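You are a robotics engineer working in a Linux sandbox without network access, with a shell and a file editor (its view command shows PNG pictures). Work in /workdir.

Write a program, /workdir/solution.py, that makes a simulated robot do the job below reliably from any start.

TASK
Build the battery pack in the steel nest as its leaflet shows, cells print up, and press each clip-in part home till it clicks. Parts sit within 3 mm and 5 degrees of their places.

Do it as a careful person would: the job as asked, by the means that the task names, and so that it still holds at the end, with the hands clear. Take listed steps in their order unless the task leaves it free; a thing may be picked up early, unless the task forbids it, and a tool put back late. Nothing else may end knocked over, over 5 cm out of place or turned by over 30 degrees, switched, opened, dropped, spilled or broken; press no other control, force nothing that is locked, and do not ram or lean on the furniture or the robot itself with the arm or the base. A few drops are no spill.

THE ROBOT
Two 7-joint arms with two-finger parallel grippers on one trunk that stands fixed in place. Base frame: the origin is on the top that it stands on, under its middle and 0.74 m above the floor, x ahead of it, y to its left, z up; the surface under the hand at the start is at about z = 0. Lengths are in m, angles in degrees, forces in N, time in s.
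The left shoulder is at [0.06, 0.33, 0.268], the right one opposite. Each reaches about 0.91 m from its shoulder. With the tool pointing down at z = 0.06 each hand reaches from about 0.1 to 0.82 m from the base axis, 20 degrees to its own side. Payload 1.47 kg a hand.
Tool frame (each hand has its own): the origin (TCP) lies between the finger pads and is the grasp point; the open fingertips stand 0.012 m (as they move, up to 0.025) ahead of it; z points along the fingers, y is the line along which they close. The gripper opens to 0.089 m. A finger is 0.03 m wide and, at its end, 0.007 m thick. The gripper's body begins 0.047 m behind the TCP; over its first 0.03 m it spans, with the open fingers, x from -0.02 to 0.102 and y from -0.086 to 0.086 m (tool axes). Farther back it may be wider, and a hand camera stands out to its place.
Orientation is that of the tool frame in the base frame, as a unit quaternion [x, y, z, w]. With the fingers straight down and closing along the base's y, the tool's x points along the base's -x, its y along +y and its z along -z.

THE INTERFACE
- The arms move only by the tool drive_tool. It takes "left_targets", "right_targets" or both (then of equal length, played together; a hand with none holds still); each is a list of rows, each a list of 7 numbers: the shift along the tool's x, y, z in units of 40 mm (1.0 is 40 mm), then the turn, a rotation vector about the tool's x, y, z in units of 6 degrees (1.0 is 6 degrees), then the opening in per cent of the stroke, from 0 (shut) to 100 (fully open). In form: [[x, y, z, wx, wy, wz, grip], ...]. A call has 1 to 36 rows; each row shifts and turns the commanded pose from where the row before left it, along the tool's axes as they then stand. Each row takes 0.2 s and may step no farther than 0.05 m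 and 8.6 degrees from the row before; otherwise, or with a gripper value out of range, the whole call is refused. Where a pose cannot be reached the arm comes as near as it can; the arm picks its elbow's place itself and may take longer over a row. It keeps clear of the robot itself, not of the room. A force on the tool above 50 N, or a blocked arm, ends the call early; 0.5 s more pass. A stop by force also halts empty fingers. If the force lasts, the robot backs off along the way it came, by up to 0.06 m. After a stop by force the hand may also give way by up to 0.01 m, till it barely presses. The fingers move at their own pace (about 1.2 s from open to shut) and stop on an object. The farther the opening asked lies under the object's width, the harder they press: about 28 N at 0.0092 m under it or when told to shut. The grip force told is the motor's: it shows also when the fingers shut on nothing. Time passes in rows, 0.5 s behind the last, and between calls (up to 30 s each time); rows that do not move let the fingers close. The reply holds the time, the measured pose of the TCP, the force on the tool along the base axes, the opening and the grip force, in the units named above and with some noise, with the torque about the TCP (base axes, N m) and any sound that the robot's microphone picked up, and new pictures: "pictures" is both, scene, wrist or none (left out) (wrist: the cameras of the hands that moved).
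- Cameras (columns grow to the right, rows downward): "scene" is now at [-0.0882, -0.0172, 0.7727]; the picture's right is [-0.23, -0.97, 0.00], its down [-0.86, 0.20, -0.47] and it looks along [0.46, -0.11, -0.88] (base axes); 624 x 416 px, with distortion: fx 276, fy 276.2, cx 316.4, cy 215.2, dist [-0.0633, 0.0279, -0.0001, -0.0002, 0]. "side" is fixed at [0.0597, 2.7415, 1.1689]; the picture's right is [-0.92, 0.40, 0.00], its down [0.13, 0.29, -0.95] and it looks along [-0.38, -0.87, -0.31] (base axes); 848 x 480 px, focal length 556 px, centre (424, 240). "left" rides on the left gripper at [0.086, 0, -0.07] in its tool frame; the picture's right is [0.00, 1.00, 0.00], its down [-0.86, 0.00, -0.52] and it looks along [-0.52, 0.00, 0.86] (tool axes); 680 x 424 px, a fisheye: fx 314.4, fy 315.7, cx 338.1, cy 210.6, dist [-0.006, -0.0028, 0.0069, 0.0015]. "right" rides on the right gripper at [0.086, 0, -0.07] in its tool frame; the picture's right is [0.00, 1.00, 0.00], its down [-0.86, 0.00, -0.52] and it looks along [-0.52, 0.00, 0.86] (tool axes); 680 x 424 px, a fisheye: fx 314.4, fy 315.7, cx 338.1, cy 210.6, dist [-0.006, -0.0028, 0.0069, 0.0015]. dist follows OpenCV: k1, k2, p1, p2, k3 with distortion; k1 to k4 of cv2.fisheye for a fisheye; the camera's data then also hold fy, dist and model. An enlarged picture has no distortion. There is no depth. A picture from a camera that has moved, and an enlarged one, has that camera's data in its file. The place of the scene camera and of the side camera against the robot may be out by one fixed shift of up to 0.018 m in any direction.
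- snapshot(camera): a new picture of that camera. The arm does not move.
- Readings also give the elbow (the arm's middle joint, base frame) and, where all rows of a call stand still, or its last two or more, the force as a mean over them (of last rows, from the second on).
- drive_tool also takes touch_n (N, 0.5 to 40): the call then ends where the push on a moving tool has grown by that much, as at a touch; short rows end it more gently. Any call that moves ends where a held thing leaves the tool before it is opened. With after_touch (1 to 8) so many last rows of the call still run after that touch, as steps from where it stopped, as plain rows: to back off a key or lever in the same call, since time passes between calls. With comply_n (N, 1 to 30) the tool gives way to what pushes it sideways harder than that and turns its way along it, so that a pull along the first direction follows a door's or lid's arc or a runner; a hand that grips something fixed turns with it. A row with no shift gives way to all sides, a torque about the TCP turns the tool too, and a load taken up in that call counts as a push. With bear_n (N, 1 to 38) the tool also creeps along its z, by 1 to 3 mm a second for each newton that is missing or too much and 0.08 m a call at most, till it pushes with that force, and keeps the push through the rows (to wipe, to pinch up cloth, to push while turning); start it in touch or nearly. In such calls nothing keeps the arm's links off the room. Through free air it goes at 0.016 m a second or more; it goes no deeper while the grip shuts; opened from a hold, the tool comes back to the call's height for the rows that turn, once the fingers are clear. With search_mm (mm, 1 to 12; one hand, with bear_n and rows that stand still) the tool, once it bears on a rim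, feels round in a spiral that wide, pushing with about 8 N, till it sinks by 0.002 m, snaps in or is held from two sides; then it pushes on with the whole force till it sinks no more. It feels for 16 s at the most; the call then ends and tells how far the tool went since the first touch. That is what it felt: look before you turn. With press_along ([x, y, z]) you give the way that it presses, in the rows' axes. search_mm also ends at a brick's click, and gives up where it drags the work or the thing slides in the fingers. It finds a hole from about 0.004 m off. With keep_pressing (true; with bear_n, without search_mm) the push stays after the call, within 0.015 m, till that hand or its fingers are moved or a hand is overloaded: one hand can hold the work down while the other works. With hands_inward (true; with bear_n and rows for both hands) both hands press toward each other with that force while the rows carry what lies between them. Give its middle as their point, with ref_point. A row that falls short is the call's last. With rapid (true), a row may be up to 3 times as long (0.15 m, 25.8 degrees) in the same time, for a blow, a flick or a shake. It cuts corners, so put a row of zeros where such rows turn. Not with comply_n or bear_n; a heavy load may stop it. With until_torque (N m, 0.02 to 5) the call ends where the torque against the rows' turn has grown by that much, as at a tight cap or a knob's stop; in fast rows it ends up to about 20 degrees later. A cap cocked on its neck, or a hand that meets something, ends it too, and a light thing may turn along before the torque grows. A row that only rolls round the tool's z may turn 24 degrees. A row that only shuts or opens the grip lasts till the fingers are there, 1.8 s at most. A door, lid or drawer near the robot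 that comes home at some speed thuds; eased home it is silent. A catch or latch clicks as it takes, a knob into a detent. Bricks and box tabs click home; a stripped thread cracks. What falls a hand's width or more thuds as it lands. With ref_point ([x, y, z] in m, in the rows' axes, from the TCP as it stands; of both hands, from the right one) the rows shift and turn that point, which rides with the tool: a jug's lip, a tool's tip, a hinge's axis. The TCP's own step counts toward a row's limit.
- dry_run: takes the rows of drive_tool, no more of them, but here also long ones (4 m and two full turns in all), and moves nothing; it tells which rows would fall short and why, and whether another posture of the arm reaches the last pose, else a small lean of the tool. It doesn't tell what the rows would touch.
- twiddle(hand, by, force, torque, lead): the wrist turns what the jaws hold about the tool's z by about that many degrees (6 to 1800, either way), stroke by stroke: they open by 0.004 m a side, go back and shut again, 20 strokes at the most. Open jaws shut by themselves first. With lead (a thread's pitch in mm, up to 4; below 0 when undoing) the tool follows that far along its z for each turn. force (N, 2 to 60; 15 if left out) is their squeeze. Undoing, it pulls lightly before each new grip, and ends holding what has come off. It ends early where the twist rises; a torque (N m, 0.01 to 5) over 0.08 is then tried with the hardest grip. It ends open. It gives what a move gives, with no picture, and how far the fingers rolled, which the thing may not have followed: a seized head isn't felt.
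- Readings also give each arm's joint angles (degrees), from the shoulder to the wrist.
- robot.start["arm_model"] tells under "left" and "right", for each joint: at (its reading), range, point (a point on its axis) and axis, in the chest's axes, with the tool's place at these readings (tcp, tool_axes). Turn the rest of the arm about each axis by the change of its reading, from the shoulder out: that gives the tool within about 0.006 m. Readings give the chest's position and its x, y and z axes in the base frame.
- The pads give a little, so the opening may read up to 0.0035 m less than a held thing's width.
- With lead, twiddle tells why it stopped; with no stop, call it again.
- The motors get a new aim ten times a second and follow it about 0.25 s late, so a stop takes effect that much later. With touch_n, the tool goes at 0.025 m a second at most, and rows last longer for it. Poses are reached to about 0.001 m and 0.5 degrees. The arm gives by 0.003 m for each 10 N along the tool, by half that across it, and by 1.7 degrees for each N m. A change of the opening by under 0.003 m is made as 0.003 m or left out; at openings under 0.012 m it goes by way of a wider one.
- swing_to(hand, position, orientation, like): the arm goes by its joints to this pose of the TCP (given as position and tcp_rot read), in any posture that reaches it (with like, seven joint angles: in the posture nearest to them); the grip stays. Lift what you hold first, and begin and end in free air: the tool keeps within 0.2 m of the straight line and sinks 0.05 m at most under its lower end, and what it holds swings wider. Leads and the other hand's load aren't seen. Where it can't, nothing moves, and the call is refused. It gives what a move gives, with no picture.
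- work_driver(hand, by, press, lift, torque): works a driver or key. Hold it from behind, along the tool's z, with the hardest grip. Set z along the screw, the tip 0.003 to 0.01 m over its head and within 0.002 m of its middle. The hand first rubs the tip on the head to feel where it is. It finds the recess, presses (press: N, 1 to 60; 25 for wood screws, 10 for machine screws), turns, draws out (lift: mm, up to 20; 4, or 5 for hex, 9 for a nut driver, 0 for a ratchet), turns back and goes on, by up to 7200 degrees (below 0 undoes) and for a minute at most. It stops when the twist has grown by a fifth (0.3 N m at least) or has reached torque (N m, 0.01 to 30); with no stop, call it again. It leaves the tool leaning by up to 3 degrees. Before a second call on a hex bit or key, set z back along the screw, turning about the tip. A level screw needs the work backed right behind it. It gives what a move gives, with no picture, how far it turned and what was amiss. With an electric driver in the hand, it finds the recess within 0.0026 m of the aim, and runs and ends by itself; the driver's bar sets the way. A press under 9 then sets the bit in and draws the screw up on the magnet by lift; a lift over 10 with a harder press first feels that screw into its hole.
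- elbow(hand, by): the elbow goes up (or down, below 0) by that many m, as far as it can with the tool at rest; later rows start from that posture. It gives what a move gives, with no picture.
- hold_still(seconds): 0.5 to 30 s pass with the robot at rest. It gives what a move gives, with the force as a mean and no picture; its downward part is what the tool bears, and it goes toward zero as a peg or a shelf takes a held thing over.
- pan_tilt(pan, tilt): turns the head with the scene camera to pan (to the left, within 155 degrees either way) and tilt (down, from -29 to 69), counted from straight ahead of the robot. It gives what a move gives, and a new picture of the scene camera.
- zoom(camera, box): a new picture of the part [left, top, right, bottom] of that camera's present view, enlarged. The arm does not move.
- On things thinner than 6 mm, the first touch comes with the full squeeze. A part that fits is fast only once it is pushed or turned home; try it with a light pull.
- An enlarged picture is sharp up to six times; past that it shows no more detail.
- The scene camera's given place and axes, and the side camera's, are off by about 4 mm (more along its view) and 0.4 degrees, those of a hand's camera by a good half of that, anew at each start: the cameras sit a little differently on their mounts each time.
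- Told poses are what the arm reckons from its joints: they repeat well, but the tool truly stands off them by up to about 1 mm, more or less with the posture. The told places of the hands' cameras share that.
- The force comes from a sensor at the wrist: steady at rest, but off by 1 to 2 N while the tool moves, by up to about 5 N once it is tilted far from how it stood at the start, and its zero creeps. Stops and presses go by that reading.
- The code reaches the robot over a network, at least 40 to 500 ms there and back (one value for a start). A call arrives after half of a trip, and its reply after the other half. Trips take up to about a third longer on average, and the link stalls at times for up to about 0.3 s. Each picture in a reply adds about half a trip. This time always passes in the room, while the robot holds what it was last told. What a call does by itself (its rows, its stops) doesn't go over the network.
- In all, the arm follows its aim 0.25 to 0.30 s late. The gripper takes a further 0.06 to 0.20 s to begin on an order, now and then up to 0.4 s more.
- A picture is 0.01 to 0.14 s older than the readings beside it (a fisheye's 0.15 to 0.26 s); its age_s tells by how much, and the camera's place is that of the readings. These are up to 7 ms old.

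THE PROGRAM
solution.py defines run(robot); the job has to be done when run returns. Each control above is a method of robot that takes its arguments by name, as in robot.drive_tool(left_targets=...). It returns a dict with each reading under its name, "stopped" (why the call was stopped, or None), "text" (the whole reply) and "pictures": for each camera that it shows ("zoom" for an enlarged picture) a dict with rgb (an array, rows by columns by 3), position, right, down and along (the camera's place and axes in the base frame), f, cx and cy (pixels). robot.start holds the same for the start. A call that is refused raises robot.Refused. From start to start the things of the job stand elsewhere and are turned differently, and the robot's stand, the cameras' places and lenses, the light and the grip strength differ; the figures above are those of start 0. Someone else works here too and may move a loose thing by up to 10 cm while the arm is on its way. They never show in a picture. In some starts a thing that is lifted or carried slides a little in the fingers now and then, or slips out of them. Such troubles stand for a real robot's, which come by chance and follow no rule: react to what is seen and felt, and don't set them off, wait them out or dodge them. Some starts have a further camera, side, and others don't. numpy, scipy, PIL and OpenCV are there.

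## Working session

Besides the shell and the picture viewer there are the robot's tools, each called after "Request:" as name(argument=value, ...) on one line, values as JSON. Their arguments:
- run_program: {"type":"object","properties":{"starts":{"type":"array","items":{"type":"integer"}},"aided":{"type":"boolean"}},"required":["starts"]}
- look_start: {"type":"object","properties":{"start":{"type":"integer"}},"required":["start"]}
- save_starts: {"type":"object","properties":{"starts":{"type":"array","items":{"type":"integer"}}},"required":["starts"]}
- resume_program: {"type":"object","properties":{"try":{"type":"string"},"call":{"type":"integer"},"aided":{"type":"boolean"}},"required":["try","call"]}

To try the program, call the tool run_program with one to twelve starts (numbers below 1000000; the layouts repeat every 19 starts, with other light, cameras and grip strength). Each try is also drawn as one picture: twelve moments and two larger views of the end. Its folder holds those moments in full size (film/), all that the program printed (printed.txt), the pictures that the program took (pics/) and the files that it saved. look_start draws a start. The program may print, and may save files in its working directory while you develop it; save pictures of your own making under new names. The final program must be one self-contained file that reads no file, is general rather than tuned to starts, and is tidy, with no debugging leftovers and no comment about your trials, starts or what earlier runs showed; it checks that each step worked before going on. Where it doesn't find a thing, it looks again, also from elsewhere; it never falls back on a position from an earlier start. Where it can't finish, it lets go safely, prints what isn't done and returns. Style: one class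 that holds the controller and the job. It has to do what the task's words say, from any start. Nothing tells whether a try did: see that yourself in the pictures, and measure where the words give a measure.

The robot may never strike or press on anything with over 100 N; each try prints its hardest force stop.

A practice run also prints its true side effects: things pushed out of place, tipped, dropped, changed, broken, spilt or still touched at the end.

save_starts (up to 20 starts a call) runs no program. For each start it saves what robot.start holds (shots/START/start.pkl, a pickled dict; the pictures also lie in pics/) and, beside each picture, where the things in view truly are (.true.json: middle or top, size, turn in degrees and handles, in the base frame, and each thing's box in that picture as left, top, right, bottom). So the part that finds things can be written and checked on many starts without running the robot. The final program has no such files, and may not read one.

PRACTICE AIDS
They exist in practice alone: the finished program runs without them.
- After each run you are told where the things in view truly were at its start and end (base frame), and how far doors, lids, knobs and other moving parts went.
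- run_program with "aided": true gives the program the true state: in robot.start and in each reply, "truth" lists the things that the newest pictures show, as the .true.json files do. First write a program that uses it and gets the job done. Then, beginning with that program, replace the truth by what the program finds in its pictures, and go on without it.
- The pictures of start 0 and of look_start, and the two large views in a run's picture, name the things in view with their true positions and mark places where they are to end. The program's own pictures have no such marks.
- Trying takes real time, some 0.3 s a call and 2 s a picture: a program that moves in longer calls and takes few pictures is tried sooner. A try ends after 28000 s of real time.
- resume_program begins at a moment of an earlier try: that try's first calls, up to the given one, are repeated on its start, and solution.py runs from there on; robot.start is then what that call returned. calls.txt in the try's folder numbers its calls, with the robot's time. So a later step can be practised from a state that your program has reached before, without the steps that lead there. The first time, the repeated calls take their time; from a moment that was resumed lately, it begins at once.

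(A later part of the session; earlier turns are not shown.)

Request:
run_program(starts=[228,229,230,231,232,233,234,235,236,237,238,240])

```text
start 228: the program ran to its end; ended at 1756 s after 826 calls; force stops 0; side effects: none; picture: runs/058_start228/film.png
truly, at the start (base frame, m): pack chassis middle [0.26, 0.115, 0.023], turned -90.0 degrees; pack cell middle [0.242, -0.384, 0.009], turned -169.0 degrees; spacer pad middle [0.379, -0.159, 0.01], turned -165.0 degrees; pack cell middle [0.299, -0.241, 0.013], turned -90.0 degrees; protection board middle [0.447, -0.24, 0.021], turned -90.0 degrees; tab bridge middle [0.127, -0.209, 0.005], turned 111.0 degrees; terminal block middle [0.324, -0.327, 0.014], turned 154.0 degrees; fuse middle [0.411, -0.355, 0.011], turned -96.0 degrees; pack cover middle [0.437, 0.092, 0.023], turned 149.0 degrees; terminal cap middle [0.447, -0.315, 0.014], turned 17.0 degrees; pack leaflet middle [0.643, -0.128, 0.133], turned -86.0 degrees; pack kit board middle [0.335, -0.08, 0.008], turned -90.0 degrees; new anvil middle [0.365, 0.25, 0.019], turned -90.0 degrees; anvil holder middle [0.365, 0.25, 0.005], turned -90.0 degrees; assembly nest middle [0.27, -0.08, 0.018], turned -90.0 degrees; die leaflet middle [0.604, 0.4, 0.133], turned -90.0 degrees
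truly, at the end (base frame, m): pack chassis middle [0.271, -0.079, 0.038], turned -90.0 degrees; pack cell middle [0.271, -0.054, 0.036], turned -90.0 degrees; spacer pad middle [0.271, -0.051, 0.043], turned -90.0 degrees; pack cell middle [0.271, -0.053, 0.051], turned -90.0 degrees; protection board middle [0.271, -0.127, 0.039], turned -90.0 degrees; terminal block middle [0.271, -0.135, 0.053], turned -90.0 degrees; fuse middle [0.271, -0.118, 0.047], turned 90.0 degrees; pack cover middle [0.271, -0.079, 0.046], turned -90.0 degrees; terminal cap middle [0.271, -0.135, 0.068], turned 90.0 degrees; folded work t-shirt middle [0.124, -0.829, 0.029], turned -89.0 degrees; work t-shirt middle [0.134, -0.544, 0.046], its own corners (two of the hem, then the upper outer ends) [[0.092, -0.641, 0.002], [0.11, -0.61, 0.002], [0.174, -0.641, 0.031], [0.16, -0.639, 0.004]], the middle of its top edge [0.156, -0.485, 0.079], 12% lying open; folded work t-shirt middle [0.141, -0.824, 0.009], turned -91.0 degrees; stop bar middle [0.293, 0.4, 0.096], turned -90.0 degrees; upper die shoe middle [0.287, 0.4, 0.073], turned -90.0 degrees; burnt anvil middle [0.385, 0.52, 0.014], turned -90.0 degrees; keeper plate middle [0.259, 0.4, 0.044], turned -90.0 degrees
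The pack is built.

start 229: the program ran to its end; ended at 1446 s after 802 calls; force stops 0; side effects: none; picture: runs/058_start229/film.png
truly, at the start (base frame, m): pack chassis middle [0.217, 0.191, 0.023], turned -117.0 degrees; pack cell middle [0.143, -0.141, 0.005], turned -84.0 degrees; spacer pad middle [0.384, -0.214, 0.018], turned -84.0 degrees; pack cell middle [0.299, -0.241, 0.013], turned -90.0 degrees; protection board middle [0.447, -0.24, 0.021], turned -90.0 degrees; tab bridge middle [0.245, -0.277, 0.013], turned -71.0 degrees; terminal block middle [0.388, -0.368, 0.012], turned -90.0 degrees; fuse middle [0.346, -0.305, 0.011], turned 43.0 degrees; pack cover middle [0.451, 0.055, 0.023], turned 80.0 degrees; terminal cap middle [0.5, -0.35, 0.01], turned 121.0 degrees; pack leaflet middle [0.648, -0.05, 0.133], turned -88.0 degrees; pack kit board middle [0.335, -0.08, 0.008], turned -90.0 degrees; assembly nest middle [0.27, -0.08, 0.018], turned -90.0 degrees; new anvil middle [0.365, 0.25, 0.019], turned -90.0 degrees; anvil holder middle [0.365, 0.25, 0.005], turned -90.0 degrees; die leaflet middle [0.604, 0.4, 0.133], turned -90.0 degrees
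truly, at the end (base frame, m): pack chassis middle [0.271, -0.079, 0.038], turned -90.0 degrees; pack cell middle [0.272, -0.053, 0.036], turned -90.0 degrees; spacer pad middle [0.271, -0.05, 0.043], turned -89.0 degrees; pack cell middle [0.272, -0.054, 0.051], turned -90.0 degrees; protection board middle [0.271, -0.127, 0.039], turned -90.0 degrees; tab bridge middle [0.271, -0.101, 0.043], turned -90.0 degrees; terminal block middle [0.271, -0.135, 0.053], turned 90.0 degrees; fuse middle [0.271, -0.117, 0.047], turned 88.0 degrees; pack cover middle [0.271, -0.079, 0.046], turned -90.0 degrees; terminal cap middle [0.271, -0.135, 0.068], turned -90.0 degrees; folded work t-shirt middle [0.124, -0.829, 0.029], turned -89.0 degrees; work t-shirt middle [0.134, -0.544, 0.046], its own corners (two of the hem, then the upper outer ends) [[0.092, -0.641, 0.002], [0.11, -0.61, 0.002], [0.174, -0.641, 0.031], [0.16, -0.639, 0.004]], the middle of its top edge [0.156, -0.485, 0.079], 12% lying open; folded work t-shirt middle [0.141, -0.824, 0.009], turned -91.0 degrees; stop bar middle [0.293, 0.4, 0.096], turned -90.0 degrees; upper die shoe middle [0.287, 0.4, 0.073], turned -90.0 degrees; knurled nut middle [0.242, 0.4, 0.055], turned -90.0 degrees
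The pack is built.

start 230: the program ran to its end; ended at 1235 s after 734 calls; force stops 0; side effects: none; picture: runs/058_start230/film.png
truly, at the start (base frame, m): pack chassis middle [0.239, 0.192, 0.023], turned 119.0 degrees; pack cell middle [0.111, -0.16, 0.005], turned 85.0 degrees; spacer pad middle [0.452, -0.081, 0.01], turned 10.0 degrees; pack cell middle [0.299, -0.241, 0.013], turned -90.0 degrees; protection board middle [0.447, -0.24, 0.021], turned -90.0 degrees; tab bridge middle [0.246, -0.348, 0.013], turned -129.0 degrees; terminal block middle [0.48, -0.329, 0.014], turned -4.0 degrees; fuse middle [0.203, -0.11, 0.011], turned 167.0 degrees; pack cover middle [0.451, 0.104, 0.023], turned -90.0 degrees; terminal cap middle [0.44, -0.33, 0.014], turned -90.0 degrees; new anvil middle [0.365, 0.25, 0.019], turned -90.0 degrees; pack leaflet middle [0.646, -0.163, 0.133], turned -92.0 degrees; pack kit board middle [0.335, -0.08, 0.008], turned -90.0 degrees; anvil holder middle [0.365, 0.25, 0.005], turned -90.0 degrees; assembly nest middle [0.27, -0.08, 0.018], turned -90.0 degrees; die leaflet middle [0.604, 0.4, 0.133], turned -90.0 degrees
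truly, at the end (base frame, m): pack chassis middle [0.271, -0.079, 0.038], turned -90.0 degrees; pack cell middle [0.27, -0.055, 0.051], turned -90.0 degrees; spacer pad middle [0.271, -0.052, 0.043], turned -90.0 degrees; pack cell middle [0.271, -0.054, 0.036], turned -90.0 degrees; protection board middle [0.271, -0.127, 0.039], turned -90.0 degrees; tab bridge middle [0.271, -0.102, 0.043], turned -91.0 degrees; terminal block middle [0.271, -0.135, 0.053], turned -90.0 degrees; fuse middle [0.271, -0.119, 0.047], turned 90.0 degrees; pack cover middle [0.271, -0.079, 0.046], turned -90.0 degrees; terminal cap middle [0.271, -0.135, 0.068], turned -90.0 degrees; folded work t-shirt middle [0.124, -0.829, 0.029], turned -89.0 degrees; work t-shirt middle [0.134, -0.544, 0.046], its own corners (two of the hem, then the upper outer ends) [[0.092, -0.641, 0.002], [0.11, -0.61, 0.002], [0.174, -0.641, 0.031], [0.16, -0.639, 0.004]], the middle of its top edge [0.156, -0.485, 0.079], 12% lying open; folded work t-shirt middle [0.141, -0.824, 0.009], turned -91.0 degrees; stop bar middle [0.293, 0.4, 0.096], turned -90.0 degrees; upper die shoe middle [0.287, 0.4, 0.073], turned -90.0 degrees; knurled nut middle [0.242, 0.4, 0.055], turned -90.0 degrees
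The pack is built.

start 231: the program ran to its end; ended at 1766 s after 1006 calls; force stops 0; side effects: none; picture: runs/058_start231/film.png
truly, at the start (base frame, m): pack chassis middle [0.191, 0.074, 0.023], turned 165.0 degrees; pack cell middle [0.112, -0.194, 0.005], turned -110.0 degrees; spacer pad middle [0.353, -0.285, 0.015], turned 58.0 degrees; pack cell middle [0.299, -0.291, 0.013], turned -90.0 degrees; protection board middle [0.447, -0.29, 0.021], turned -90.0 degrees; tab bridge middle [0.232, -0.301, 0.013], turned -174.0 degrees; terminal block middle [0.453, -0.36, 0.014], turned -162.0 degrees; fuse middle [0.191, -0.162, 0.011], turned -159.0 degrees; pack cover middle [0.442, -0.153, 0.023], turned 148.0 degrees; terminal cap middle [0.409, -0.396, 0.014], turned -174.0 degrees; pack leaflet middle [0.659, -0.136, 0.133], turned -92.0 degrees; pack kit board middle [0.335, -0.13, 0.008], turned -90.0 degrees; new anvil middle [0.365, 0.2, 0.019], turned -90.0 degrees; assembly nest middle [0.27, -0.13, 0.018], turned -90.0 degrees; anvil holder middle [0.365, 0.2, 0.005], turned -90.0 degrees; work t-shirt middle [0.134, -0.594, 0.046], its own corners (two of the hem, then the upper outer ends) [[0.092, -0.691, 0.002], [0.11, -0.66, 0.002], [0.174, -0.691, 0.031], [0.16, -0.689, 0.004]], the middle of its top edge [0.156, -0.535, 0.079], 12% lying open
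truly, at the end (base frame, m): pack chassis middle [0.271, -0.129, 0.038], turned -90.0 degrees; pack cell middle [0.271, -0.103, 0.051], turned -90.0 degrees; spacer pad middle [0.271, -0.101, 0.043], turned 90.0 degrees; pack cell middle [0.271, -0.104, 0.036], turned -90.0 degrees; protection board middle [0.271, -0.177, 0.039], turned -90.0 degrees; tab bridge middle [0.271, -0.151, 0.043], turned -90.0 degrees; terminal block middle [0.271, -0.185, 0.053], turned -90.0 degrees; fuse middle [0.271, -0.168, 0.047], turned 90.0 degrees; pack cover middle [0.271, -0.129, 0.046], turned -90.0 degrees; terminal cap middle [0.271, -0.185, 0.068], turned -90.0 degrees; work t-shirt middle [0.134, -0.594, 0.046], its own corners (two of the hem, then the upper outer ends) [[0.092, -0.691, 0.002], [0.11, -0.66, 0.002], [0.174, -0.691, 0.031], [0.16, -0.689, 0.004]], the middle of its top edge [0.156, -0.535, 0.079], 12% lying open; folded work t-shirt middle [0.124, -0.879, 0.029], turned -89.0 degrees; folded work t-shirt middle [0.141, -0.874, 0.009], turned -91.0 degrees
The pack is built.

start 232: the program ran to its end; ended at 1454 s after 863 calls; force stops 0; side effects: none; picture: runs/058_start232/film.png
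truly, at the start (base frame, m): pack chassis middle [0.175, 0.112, 0.022], turned -45.0 degrees; pack cell middle [0.159, -0.115, 0.01], turned 160.0 degrees; spacer pad middle [0.448, -0.074, 0.01], turned -79.0 degrees; pack cell middle [0.299, -0.241, 0.013], turned -90.0 degrees; protection board middle [0.447, -0.24, 0.021], turned -90.0 degrees; tab bridge middle [0.224, -0.244, 0.013], turned -141.0 degrees; terminal block middle [0.367, -0.33, 0.025], turned -90.0 degrees; fuse middle [0.496, -0.322, 0.003], turned 86.0 degrees; pack cover middle [0.382, 0.068, 0.023], turned 165.0 degrees; terminal cap middle [0.419, -0.337, 0.014], turned 25.0 degrees; new anvil middle [0.365, 0.25, 0.019], turned -90.0 degrees; pack kit board middle [0.335, -0.08, 0.008], turned -90.0 degrees; anvil holder middle [0.365, 0.25, 0.005], turned -90.0 degrees; assembly nest middle [0.27, -0.08, 0.018], turned -90.0 degrees; stop bar middle [0.293, 0.4, 0.096], turned -90.0 degrees; pack leaflet middle [0.628, -0.153, 0.133], turned -89.0 degrees
truly, at the end (base frame, m): pack chassis middle [0.271, -0.08, 0.038], turned -90.0 degrees; pack cell middle [0.271, -0.055, 0.051], turned -90.0 degrees; spacer pad middle [0.27, -0.052, 0.043], turned -91.0 degrees; pack cell middle [0.27, -0.055, 0.036], turned -91.0 degrees; protection board middle [0.27, -0.128, 0.039], turned -90.0 degrees; tab bridge middle [0.27, -0.102, 0.043], turned -90.0 degrees; terminal block middle [0.27, -0.136, 0.053], turned -90.0 degrees; fuse middle [0.27, -0.119, 0.047], turned 91.0 degrees; pack cover middle [0.271, -0.08, 0.046], turned -90.0 degrees; terminal cap middle [0.27, -0.136, 0.068], turned 90.0 degrees; folded work t-shirt middle [0.124, -0.829, 0.029], turned -89.0 degrees; work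 t-shirt middle [0.134, -0.544, 0.046], its own corners (two of the hem, then the upper outer ends) [[0.092, -0.641, 0.002], [0.11, -0.61, 0.002], [0.174, -0.641, 0.031], [0.16, -0.639, 0.004]], the middle of its top edge [0.156, -0.485, 0.079], 12% lying open; folded work t-shirt middle [0.141, -0.824, 0.009], turned -91.0 degrees; stop bar middle [0.293, 0.4, 0.096], turned -90.0 degrees; upper die shoe middle [0.287, 0.4, 0.073], turned -90.0 degrees; knurled nut middle [0.242, 0.4, 0.055], turned -90.0 degrees
The pack is built.

start 233: the program ran to its end; ended at 1525 s after 787 calls; force stops 0; side effects: none; picture: runs/058_start233/film.png
truly, at the start (base frame, m): pack chassis middle [0.207, -0.088, 0.023], turned 46.0 degrees; pack cell middle [0.17, -0.458, 0.011], turned -169.0 degrees; spacer pad middle [0.404, -0.217, 0.01], turned 93.0 degrees; pack cell middle [0.299, -0.441, 0.013], turned -90.0 degrees; protection board middle [0.447, -0.44, 0.021], turned -90.0 degrees; tab bridge middle [0.073, -0.489, 0.005], turned 173.0 degrees; terminal block middle [0.371, -0.565, 0.012], turned -90.0 degrees; fuse middle [0.304, -0.547, 0.011], turned -96.0 degrees; pack cover middle [0.385, -0.071, 0.023], turned -23.0 degrees; terminal cap middle [0.495, -0.526, 0.01], turned 152.0 degrees; work t-shirt middle [0.134, -0.744, 0.046], its own corners (two of the hem, then the upper outer ends) [[0.092, -0.841, 0.002], [0.11, -0.81, 0.002], [0.173, -0.841, 0.031], [0.16, -0.839, 0.004]], the middle of its top edge [0.156, -0.685, 0.079], 12% lying open; new anvil middle [0.365, 0.05, 0.019], turned -90.0 degrees; anvil holder middle [0.365, 0.05, 0.005], turned -90.0 degrees; die leaflet middle [0.604, 0.2, 0.133], turned -90.0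 degrees; stop bar middle [0.293, 0.2, 0.096], turned -90.0 degrees; pack leaflet middle [0.62, -0.25, 0.133], turned -89.0 degrees
truly, at the end (base frame, m): pack chassis middle [0.272, -0.281, 0.038], turned -90.0 degrees; pack cell middle [0.272, -0.255, 0.051], turned -90.0 degrees; spacer pad middle [0.272, -0.253, 0.043], turned 90.0 degrees; pack cell middle [0.272, -0.255, 0.036], turned -90.0 degrees; protection board middle [0.272, -0.329, 0.039], turned -90.0 degrees; terminal block middle [0.272, -0.337, 0.053], turned -89.0 degrees; pack cover middle [0.272, -0.281, 0.046], turned -90.0 degrees; terminal cap middle [0.272, -0.337, 0.068], turned 91.0 degrees; work t-shirt middle [0.134, -0.744, 0.046], its own corners (two of the hem, then the upper outer ends) [[0.092, -0.841, 0.002], [0.11, -0.81, 0.002], [0.173, -0.841, 0.031], [0.16, -0.839, 0.004]], the middle of its top edge [0.156, -0.685, 0.079], 12% lying open; folded work t-shirt middle [0.124, -1.029, 0.029], turned -89.0 degrees; folded work t-shirt middle [0.141, -1.024, 0.009], turned -91.0 degrees
The pack is built.

start 234: the program ran to its end; ended at 1737 s after 995 calls; force stops 0; side effects: none; picture: runs/058_start234/film.png
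truly, at the start (base frame, m): pack chassis middle [0.164, 0.087, 0.023], turned 77.0 degrees; pack cell middle [0.165, -0.26, 0.013], turned -15.0 degrees; spacer pad middle [0.38, -0.221, 0.01], turned 89.0 degrees; pack cell middle [0.296, -0.426, 0.01], turned -170.0 degrees; protection board middle [0.397, -0.29, 0.021], turned -90.0 degrees; tab bridge middle [0.14, -0.392, 0.013], turned 168.0 degrees; terminal block middle [0.379, -0.421, 0.011], turned -90.0 degrees; fuse middle [0.278, -0.371, 0.011], turned -142.0 degrees; pack cover middle [0.332, -0.017, 0.023], turned -91.0 degrees; terminal cap middle [0.426, -0.417, 0.011], turned -40.0 degrees; work t-shirt middle [0.084, -0.594, 0.046], its own corners (two of the hem, then the upper outer ends) [[0.042, -0.691, 0.002], [0.06, -0.66, 0.002], [0.123, -0.691, 0.031], [0.11, -0.689, 0.004]], the middle of its top edge [0.106, -0.535, 0.079], 12% lying open; folded work t-shirt middle [0.074, -0.879, 0.029], turned -89.0 degrees; folded work t-shirt middle [0.091, -0.874, 0.009], turned -91.0 degrees; pack kit board middle [0.285, -0.13, 0.008], turned -90.0 degrees; pack leaflet middle [0.582, -0.202, 0.133], turned -87.0 degrees; assembly nest middle [0.22, -0.13, 0.018], turned -90.0 degrees
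truly, at the end (base frame, m): pack chassis middle [0.221, -0.129, 0.038], turned -90.0 degrees; pack cell middle [0.221, -0.104, 0.051], turned -90.0 degrees; spacer pad middle [0.221, -0.101, 0.043], turned 90.0 degrees; pack cell middle [0.221, -0.104, 0.036], turned -91.0 degrees; protection board middle [0.221, -0.177, 0.039], turned -90.0 degrees; tab bridge middle [0.221, -0.151, 0.043], turned -90.0 degrees; terminal block middle [0.221, -0.185, 0.053], turned 90.0 degrees; fuse middle [0.221, -0.168, 0.047], turned 89.0 degrees; pack cover middle [0.221, -0.129, 0.046], turned -90.0 degrees; terminal cap middle [0.221, -0.185, 0.068], turned -90.0 degrees; work t-shirt middle [0.084, -0.594, 0.046], its own corners (two of the hem, then the upper outer ends) [[0.042, -0.691, 0.002], [0.06, -0.66, 0.002], [0.123, -0.691, 0.03], [0.11, -0.689, 0.004]], the middle of its top edge [0.106, -0.535, 0.079], 12% lying open; folded work t-shirt middle [0.074, -0.879, 0.029], turned -89.0 degrees; folded work t-shirt middle [0.091, -0.874, 0.009], turned -91.0 degrees; burnt anvil middle [0.335, 0.47, 0.014], turned -90.0 degrees; stop bar middle [0.243, 0.35, 0.096], turned -90.0 degrees; upper die shoe middle [0.237, 0.35, 0.073], turned -90.0 degrees
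The pack is built.

start 235: the program ran to its end; ended at 1699 s after 932 calls; force stops 0; side effects: none; picture: runs/058_start235/film.png
truly, at the start (base frame, m): pack chassis middle [0.2, 0.113, 0.023], turned -113.0 degrees; pack cell middle [0.136, -0.211, 0.005], turned 169.0 degrees; spacer pad middle [0.365, -0.196, 0.016], turned -53.0 degrees; pack cell middle [0.299, -0.241, 0.013], turned -90.0 degrees; protection board middle [0.447, -0.24, 0.021], turned -90.0 degrees; tab bridge middle [0.195, -0.313, 0.013], turned 178.0 degrees; terminal block middle [0.462, -0.367, 0.012], turned -90.0 degrees; fuse middle [0.319, -0.336, 0.011], turned 68.0 degrees; pack cover middle [0.45, 0.033, 0.023], turned -72.0 degrees; terminal cap middle [0.494, -0.319, 0.01], turned -152.0 degrees; pack leaflet middle [0.645, -0.128, 0.133], turned -87.0 degrees; pack kit board middle [0.335, -0.08, 0.008], turned -90.0 degrees; assembly nest middle [0.27, -0.08, 0.018], turned -90.0 degrees; new anvil middle [0.365, 0.25, 0.019], turned -90.0 degrees; anvil holder middle [0.365, 0.25, 0.005], turned -90.0 degrees; work t-shirt middle [0.134, -0.544, 0.046], its own corners (two of the hem, then the upper outer ends) [[0.092, -0.641, 0.002], [0.11, -0.61, 0.002], [0.173, -0.641, 0.031], [0.16, -0.639, 0.004]], the middle of its top edge [0.156, -0.485, 0.079], 12% lying open
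truly, at the end (base frame, m): pack chassis middle [0.271, -0.079, 0.038], turned -90.0 degrees; pack cell middle [0.272, -0.054, 0.051], turned -90.0 degrees; spacer pad middle [0.272, -0.051, 0.043], turned -90.0 degrees; pack cell middle [0.271, -0.054, 0.036], turned -90.0 degrees; protection board middle [0.271, -0.127, 0.039], turned -90.0 degrees; tab bridge middle [0.271, -0.101, 0.043], turned -90.0 degrees; terminal block middle [0.271, -0.135, 0.053], turned 90.0 degrees; fuse middle [0.271, -0.118, 0.047], turned 90.0 degrees; pack cover middle [0.271, -0.079, 0.046], turned -90.0 degrees; terminal cap middle [0.271, -0.135, 0.068], turned 90.0 degrees; folded work t-shirt middle [0.124, -0.829, 0.029], turned -89.0 degrees; work t-shirt middle [0.134, -0.544, 0.046], its own corners (two of the hem, then the upper outer ends) [[0.092, -0.641, 0.002], [0.11, -0.61, 0.002], [0.173, -0.641, 0.031], [0.16, -0.639, 0.004]], the middle of its top edge [0.156, -0.485, 0.079], 12% lying open; folded work t-shirt middle [0.141, -0.824, 0.009], turned -91.0 degrees; stop bar middle [0.293, 0.4, 0.096], turned -90.0 degrees; upper die shoe middle [0.287, 0.4, 0.073], turned -90.0 degrees; knurled nut middle [0.242, 0.4, 0.055], turned -90.0 degrees
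The pack is built.

start 236: the program ran to its end; ended at 1900 s after 951 calls; force stops 0; side effects: none; picture: runs/058_start236/film.png
truly, at the start (base frame, m): pack chassis middle [0.279, 0.216, 0.022], turned 118.0 degrees; pack cell middle [0.02, -0.196, 0.005], turned -86.0 degrees; spacer pad middle [0.403, -0.12, 0.01], turned 152.0 degrees; pack cell middle [0.299, -0.241, 0.013], turned -90.0 degrees; protection board middle [0.447, -0.24, 0.021], turned -90.0 degrees; tab bridge middle [0.094, -0.121, 0.005], turned 172.0 degrees; terminal block middle [0.331, -0.349, 0.014], turned -134.0 degrees; fuse middle [0.385, -0.359, 0.011], turned -105.0 degrees; pack cover middle [0.419, 0.088, 0.023], turned -114.0 degrees; terminal cap middle [0.427, -0.308, 0.014], turned -54.0 degrees; pack leaflet middle [0.618, -0.178, 0.133], turned -88.0 degrees; new anvil middle [0.365, 0.25, 0.019], turned -90.0 degrees; pack kit board middle [0.335, -0.08, 0.008], turned -90.0 degrees; anvil holder middle [0.365, 0.25, 0.005], turned -90.0 degrees; assembly nest middle [0.27, -0.08, 0.018], turned -90.0 degrees; stop bar middle [0.293, 0.4, 0.096], turned -90.0 degrees
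truly, at the end (base frame, m): pack chassis middle [0.271, -0.079, 0.038], turned -90.0 degrees; pack cell middle [0.272, -0.053, 0.036], turned -90.0 degrees; spacer pad middle [0.272, -0.05, 0.043], turned 90.0 degrees; pack cell middle [0.271, -0.053, 0.051], turned -90.0 degrees; protection board middle [0.271, -0.127, 0.039], turned -90.0 degrees; tab bridge middle [0.271, -0.101, 0.043], turned -91.0 degrees; terminal block middle [0.271, -0.135, 0.053], turned -90.0 degrees; fuse middle [0.271, -0.118, 0.047], turned 91.0 degrees; pack cover middle [0.271, -0.079, 0.046], turned -90.0 degrees; terminal cap middle [0.271, -0.135, 0.068], turned -90.0 degrees; folded work t-shirt middle [0.124, -0.829, 0.029], turned -89.0 degrees; work t-shirt middle [0.134, -0.544, 0.046], its own corners (two of the hem, then the upper outer ends) [[0.092, -0.641, 0.002], [0.11, -0.61, 0.002], [0.174, -0.641, 0.031], [0.16, -0.639, 0.004]], the middle of its top edge [0.156, -0.485, 0.079], 12% lying open; folded work t-shirt middle [0.141, -0.824, 0.009], turned -91.0 degrees; stop bar middle [0.293, 0.4, 0.096], turned -90.0 degrees; upper die shoe middle [0.287, 0.4, 0.073], turned -90.0 degrees; knurled nut middle [0.242, 0.4, 0.055], turned -90.0 degrees
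The cell has slipped out of the fingers.
The cell has slipped out of the fingers.
The pack is built.

start 237: the program ran to its end; ended at 2228 s after 1080 calls; force stops 0; side effects: none; picture: runs/058_start237/film.png
truly, at the start (base frame, m): pack chassis middle [0.26, -0.136, 0.023], turned -74.0 degrees; pack cell middle [0.046, -0.575, 0.005], turned -12.0 degrees; spacer pad middle [0.362, -0.578, 0.016], turned 1.0 degrees; pack cell middle [0.299, -0.541, 0.013], turned -90.0 degrees; protection board middle [0.447, -0.54, 0.021], turned -90.0 degrees; tab bridge middle [0.031, -0.445, 0.005], turned -16.0 degrees; terminal block middle [0.394, -0.674, 0.006], turned 171.0 degrees; fuse middle [0.338, -0.651, 0.011], turned 6.0 degrees; pack cover middle [0.443, -0.365, 0.023], turned -120.0 degrees; terminal cap middle [0.473, -0.691, 0.006], turned -84.0 degrees; new anvil middle [0.365, -0.05, 0.019], turned -90.0 degrees; anvil holder middle [0.365, -0.05, 0.005], turned -90.0 degrees; die leaflet middle [0.604, 0.1, 0.133], turned -90.0 degrees; stop bar middle [0.293, 0.1, 0.096], turned -90.0 degrees; upper die shoe middle [0.287, 0.1, 0.073], turned -90.0 degrees; work t-shirt middle [0.134, -0.844, 0.046], its own corners (two of the hem, then the upper outer ends) [[0.092, -0.941, 0.002], [0.11, -0.91, 0.002], [0.173, -0.941, 0.031], [0.16, -0.939, 0.004]], the middle of its top edge [0.156, -0.785, 0.079], 12% lying open
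truly, at the end (base frame, m): pack chassis middle [0.272, -0.381, 0.038], turned -90.0 degrees; pack cell middle [0.272, -0.356, 0.051], turned -91.0 degrees; spacer pad middle [0.272, -0.353, 0.043], turned 89.0 degrees; pack cell middle [0.272, -0.356, 0.036], turned -90.0 degrees; protection board middle [0.272, -0.429, 0.039], turned -90.0 degrees; pack cover middle [0.272, -0.381, 0.046], turned -90.0 degrees; terminal cap middle [0.272, -0.437, 0.068], turned 90.0 degrees; work t-shirt middle [0.134, -0.844, 0.046], its own corners (two of the hem, then the upper outer ends) [[0.092, -0.941, 0.002], [0.11, -0.91, 0.002], [0.173, -0.941, 0.031], [0.16, -0.939, 0.004]], the middle of its top edge [0.156, -0.785, 0.079], 12% lying open
The pack is built.

start 238: the program ran to its end; ended at 2156 s after 1234 calls; force stops 0; side effects: none; picture: runs/058_start238/film.png
truly, at the start (base frame, m): pack chassis middle [0.384, 0.18, 0.023], turned -170.0 degrees; pack cell middle [0.048, -0.168, 0.005], turned 33.0 degrees; spacer pad middle [0.46, -0.107, 0.01], turned 63.0 degrees; pack cell middle [0.299, -0.241, 0.013], turned -90.0 degrees; protection board middle [0.447, -0.24, 0.021], turned -90.0 degrees; tab bridge middle [0.168, -0.186, 0.005], turned -85.0 degrees; terminal block middle [0.422, -0.369, 0.01], turned -90.0 degrees; fuse middle [0.173, -0.068, 0.003], turned 167.0 degrees; pack cover middle [0.415, 0.031, 0.023], turned -55.0 degrees; terminal cap middle [0.484, -0.309, 0.014], turned -173.0 degrees; pack leaflet middle [0.645, -0.049, 0.133], turned -94.0 degrees; new anvil middle [0.365, 0.25, 0.019], turned -90.0 degrees; pack kit board middle [0.335, -0.08, 0.008], turned -90.0 degrees; anvil holder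 middle [0.365, 0.25, 0.005], turned -90.0 degrees; assembly nest middle [0.27, -0.08, 0.018], turned -90.0 degrees; die leaflet middle [0.604, 0.4, 0.133], turned -90.0 degrees
truly, at the end (base frame, m): pack chassis middle [0.271, -0.079, 0.038], turned -90.0 degrees; spacer pad middle [0.271, -0.051, 0.043], turned 90.0 degrees; pack cell middle [0.271, -0.054, 0.036], turned -90.0 degrees; protection board middle [0.271, -0.127, 0.039], turned -90.0 degrees; tab bridge middle [0.271, -0.101, 0.043], turned -90.0 degrees; terminal block middle [0.271, -0.135, 0.053], turned -90.0 degrees; fuse middle [0.271, -0.118, 0.047], turned 90.0 degrees; pack cover middle [0.271, -0.079, 0.046], turned -90.0 degrees; terminal cap middle [0.271, -0.135, 0.068], turned -90.0 degrees; folded work t-shirt middle [0.124, -0.829, 0.029], turned -89.0 degrees; work t-shirt middle [0.134, -0.544, 0.046], its own corners (two of the hem, then the upper outer ends) [[0.092, -0.641, 0.002], [0.11, -0.61, 0.002], [0.174, -0.641, 0.031], [0.16, -0.639, 0.004]], the middle of its top edge [0.156, -0.485, 0.079], 12% lying open; folded work t-shirt middle [0.141, -0.824, 0.009], turned -91.0 degrees; stop bar middle [0.293, 0.4, 0.096], turned -90.0 degrees; upper die shoe middle [0.287, 0.4, 0.073], turned -90.0 degrees; knurled nut middle [0.242, 0.4, 0.055], turned -90.0 degrees; burnt anvil middle [0.385, 0.52, 0.014], turned -90.0 degrees
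The cell has slipped out of the fingers.
The fuse has slipped out of the fingers.
The fuse has slipped out of the fingers.
The cover has slipped out of the fingers.
The pack is built.

start 240: the program ran to its end; ended at 1712 s after 998 calls; force stops 0; side effects: none; picture: runs/058_start240/film.png
truly, at the start (base frame, m): pack chassis middle [0.233, 0.085, 0.023], turned -4.0 degrees; pack cell middle [0.149, -0.25, 0.009], turned 138.0 degrees; spacer pad middle [0.457, -0.054, 0.01], turned -7.0 degrees; pack cell middle [0.299, -0.241, 0.013], turned -90.0 degrees; protection board middle [0.447, -0.24, 0.021], turned -90.0 degrees; tab bridge middle [0.172, -0.368, 0.009], turned -109.0 degrees; terminal block middle [0.304, -0.368, 0.011], turned -90.0 degrees; fuse middle [0.383, -0.352, 0.011], turned -30.0 degrees; pack cover middle [0.413, 0.105, 0.023], turned -13.0 degrees; terminal cap middle [0.496, -0.357, 0.01], turned -134.0 degrees; work t-shirt middle [0.134, -0.544, 0.046], its own corners (two of the hem, then the upper outer ends) [[0.092, -0.641, 0.002], [0.11, -0.61, 0.002], [0.173, -0.641, 0.031], [0.16, -0.639, 0.004]], the middle of its top edge [0.156, -0.485, 0.079], 12% lying open; new anvil middle [0.365, 0.25, 0.019], turned -90.0 degrees; pack kit board middle [0.335, -0.08, 0.008], turned -90.0 degrees; assembly nest middle [0.27, -0.08, 0.018], turned -90.0 degrees; folded work t-shirt middle [0.124, -0.829, 0.029], turned -89.0 degrees; anvil holder middle [0.365, 0.25, 0.005], turned -90.0 degrees
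truly, at the end (base frame, m): pack chassis middle [0.271, -0.079, 0.038], turned -90.0 degrees; pack cell middle [0.271, -0.054, 0.051], turned -90.0 degrees; spacer pad middle [0.271, -0.051, 0.043], turned -90.0 degrees; pack cell middle [0.271, -0.054, 0.036], turned -90.0 degrees; protection board middle [0.271, -0.127, 0.039], turned -90.0 degrees; tab bridge middle [0.271, -0.101, 0.043], turned -90.0 degrees; terminal block middle [0.271, -0.135, 0.053], turned -90.0 degrees; fuse middle [0.271, -0.118, 0.047], turned -90.0 degrees; pack cover middle [0.271, -0.079, 0.046], turned -90.0 degrees; terminal cap middle [0.271, -0.135, 0.068], turned 90.0 degrees; folded work t-shirt middle [0.124, -0.829, 0.029], turned -89.0 degrees; work t-shirt middle [0.134, -0.544, 0.046], its own corners (two of the hem, then the upper outer ends) [[0.092, -0.641, 0.002], [0.11, -0.61, 0.002], [0.173, -0.641, 0.031], [0.16, -0.639, 0.004]], the middle of its top edge [0.156, -0.485, 0.079], 12% lying open; folded work t-shirt middle [0.141, -0.824, 0.009], turned -91.0 degrees; stop bar middle [0.293, 0.4, 0.096], turned -90.0 degrees; upper die shoe middle [0.287, 0.4, 0.073], turned -90.0 degrees; knurled nut middle [0.242, 0.4, 0.055], turned -90.0 degrees
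The fuse has slipped out of the fingers.
The pack is built.
```

```bash
cd /workdir/dev; cmp ../solution.py final_055.py && echo same; wc ../solution.py; cat lastopen.py; ls /workdir | head -50; ls -d /workdir/*/058* 2>/dev/null
```

```text
same
  1985  13508 111273 ../solution.py
"""The last close-up of each run that shows the open pack (blue cell and red fuse)."""
import sys,glob,cv2,numpy as np
tiles=[]
for run in sys.argv[1:]:
    d=glob.glob(f'/workdir/runs/{run}*')[0]; best=None
    for f in sorted(glob.glob(d+'/pics/*_zoom.png'),key=lambda f:int(f.split('/')[-1].split('_')[0]))[-70:]:
        im=cv2.imread(f); h,s,v=cv2.split(cv2.cvtColor(im,cv2.COLOR_BGR2HSV)); n=h.size
        mid=np.zeros_like(h,bool); mid[h.shape[0]//5:-h.shape[0]//5,h.shape[1]//5:-h.shape[1]//5]=1
        green=((h>45)&(h<95)&(s>60)).sum()/n; red=(((h<8)|(h>168))&(s>100)&mid).sum()/n; yellow=((h>17)&(h<32)&(s>140)).sum()/n
        if green>.001 and red>.001 and yellow<.08 and (((h>98)&(h<118)&(s>140)).sum()>.01*n): best=f
    im=cv2.imread(best); im=cv2.resize(im,(440,440)); cv2.putText(im,run[-3:]+' '+best.split('/')[-1][:3],(4,20),0,.7,(0,0,255),2); tiles.append(im)
while len(tiles)%4: tiles.append(np.zeros_like(tiles[0]))
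cv2.imwrite('a.png',np.vstack([np.hstack(tiles[k:k+4]) for k in range(0,len(tiles),4)]))
dev
pics
runs
shots
solution.py
start0
/workdir/runs/058_start228
/workdir/runs/058_start229
/workdir/runs/058_start230
/workdir/runs/058_start231
/workdir/runs/058_start232
/workdir/runs/058_start233
/workdir/runs/058_start234
/workdir/runs/058_start235
/workdir/runs/058_start236
/workdir/runs/058_start237
/workdir/runs/058_start238
/workdir/runs/058_start240
```

```bash
cd /workdir/dev; python lastopen.py 058_start228 058_start229 058_start230 058_start231 058_start232 058_start233 058_start234 058_start235 058_start236 058_start237 058_start238 058_start240 && echo done; ls /workdir/runs/058_start228; for r in /workdir/runs/058_*; do echo == $r; tail -n 4 $r/printed.txt; done
```

```text
done
calls.txt
film
film.png
pics
printed.txt
solution.py
== /workdir/runs/058_start228
The pack is built.
== /workdir/runs/058_start229
The pack is built.
== /workdir/runs/058_start230
The pack is built.
== /workdir/runs/058_start231
The pack is built.
== /workdir/runs/058_start232
The pack is built.
== /workdir/runs/058_start233
The pack is built.
== /workdir/runs/058_start234
The pack is built.
== /workdir/runs/058_start235
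The pack is built.
== /workdir/runs/058_start236
The cell has slipped out of the fingers.
The cell has slipped out of the fingers.
The pack is built.
== /workdir/runs/058_start237
The pack is built.
== /workdir/runs/058_start238
The fuse has slipped out of the fingers.
The fuse has slipped out of the fingers.
The cover has slipped out of the fingers.
The pack is built.
== /workdir/runs/058_start240
The fuse has slipped out of the fingers.
The pack is built.
```

View /workdir/dev/a.png

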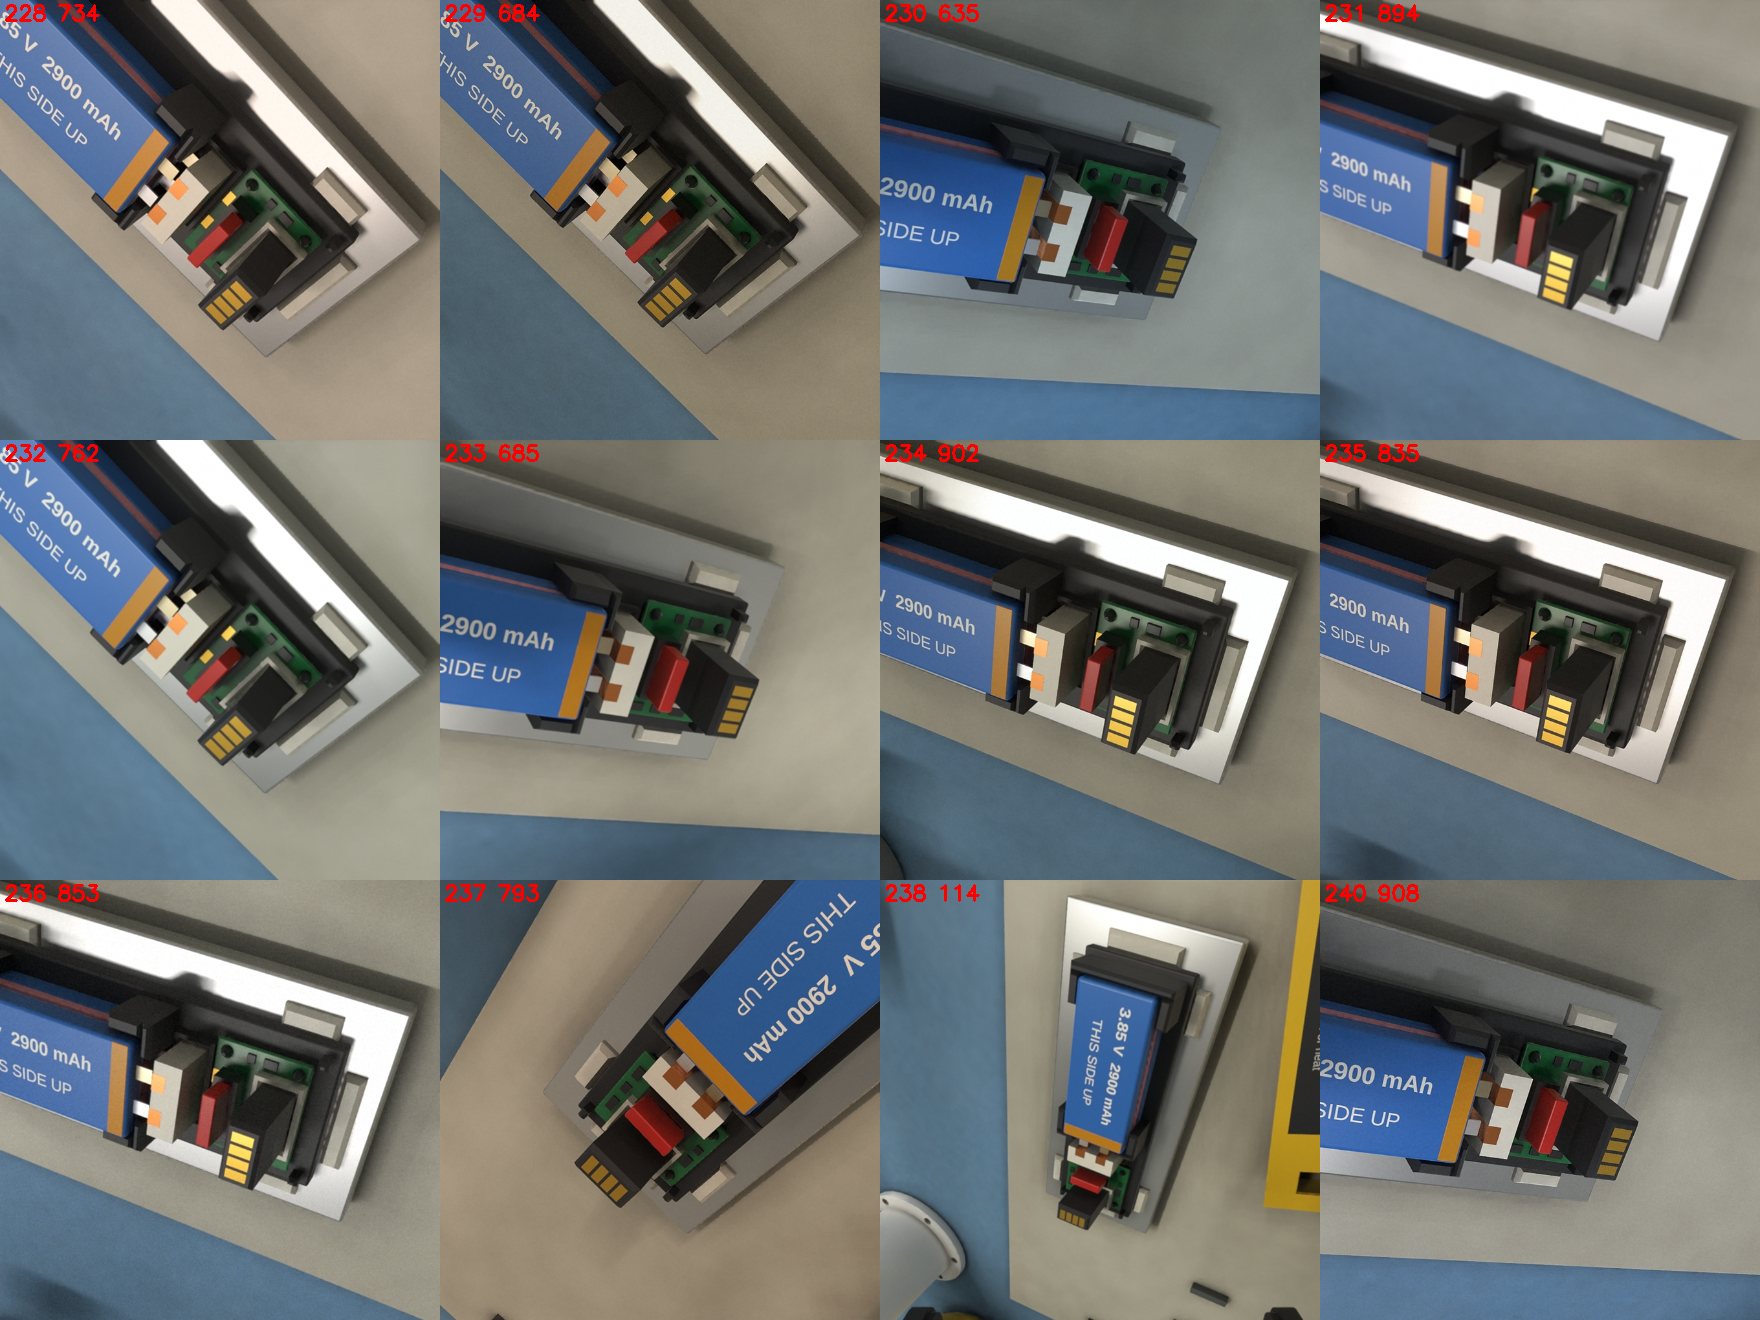

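```bash
cd /workdir/runs/058_start238; cat printed.txt; ls film; ls pics | grep '^114' | head -30
```

```text
The cell has slipped out of the fingers.
The fuse has slipped out of the fingers.
The fuse has slipped out of the fingers.
The cover has slipped out of the fingers.
The pack is built.
00_0s.png
01_48s.png
02_133s.png
03_219s.png
04_343s.png
05_532s.png
06_738s.png
07_978s.png
08_1209s.png
09_1496s.png
10_1840s.png
11_2156s.png
1141_zoom.json
1141_zoom.png
1145_zoom.json
1145_zoom.png
1149_zoom.json
1149_zoom.png
114_zoom.json
114_zoom.png
```

View /workdir/runs/058_start238/film.png

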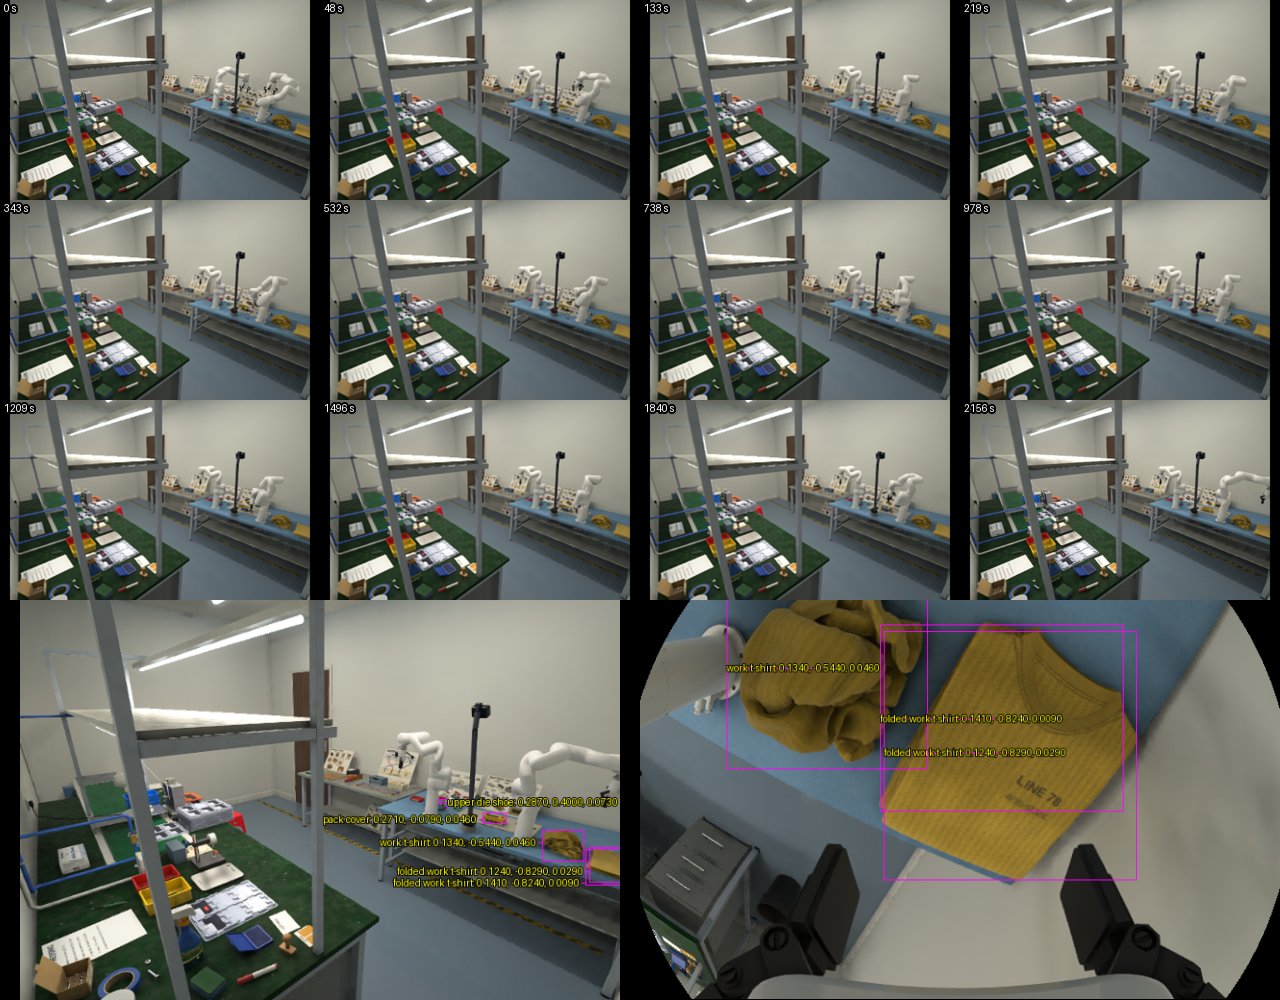

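```bash
cd /workdir/runs/058_start238; ls pics/*.png | sed 's#pics/##' | sort -n | head -12; ls pics/*.png | sed 's#pics/##' | sort -n | tail -12; python - <<'E'
import glob,cv2,numpy as np
fs=sorted(glob.glob('pics/*.png'),key=lambda f:int(f.split('/')[-1].split('_')[0]))
sel=fs[:6]+['pics/1141_zoom.png','pics/1145_zoom.png','pics/1149_zoom.png']+fs[-3:]
t=[]
for f in sel:
    im=cv2.imread(f); s=480/max(im.shape[:2]); im=cv2.resize(im,None,fx=s,fy=s); c=np.zeros((480,480,3),np.uint8); c[:im.shape[0],:im.shape[1]]=im[:480,:480]
    cv2.putText(c,f[5:],(4,20),0,.7,(0,0,255),2); t.append(c)
cv2.imwrite('/workdir/dev/b.png',np.vstack([np.hstack(t[k:k+4]) for k in range(0,12,4)]))
E
```

```text
000_left.png
000_right.png
000_scene.png
000_side.png
005_zoom.png
009_zoom.png
014_zoom.png
020_zoom.png
025_zoom.png
030_zoom.png
035_zoom.png
039_zoom.png
1237_zoom.png
1241_zoom.png
1243_zoom.png
1253_zoom.png
1257_zoom.png
1272_zoom.png
1276_zoom.png
1280_zoom.png
1284_zoom.png
1288_zoom.png
1292_zoom.png
1296_zoom.png
```

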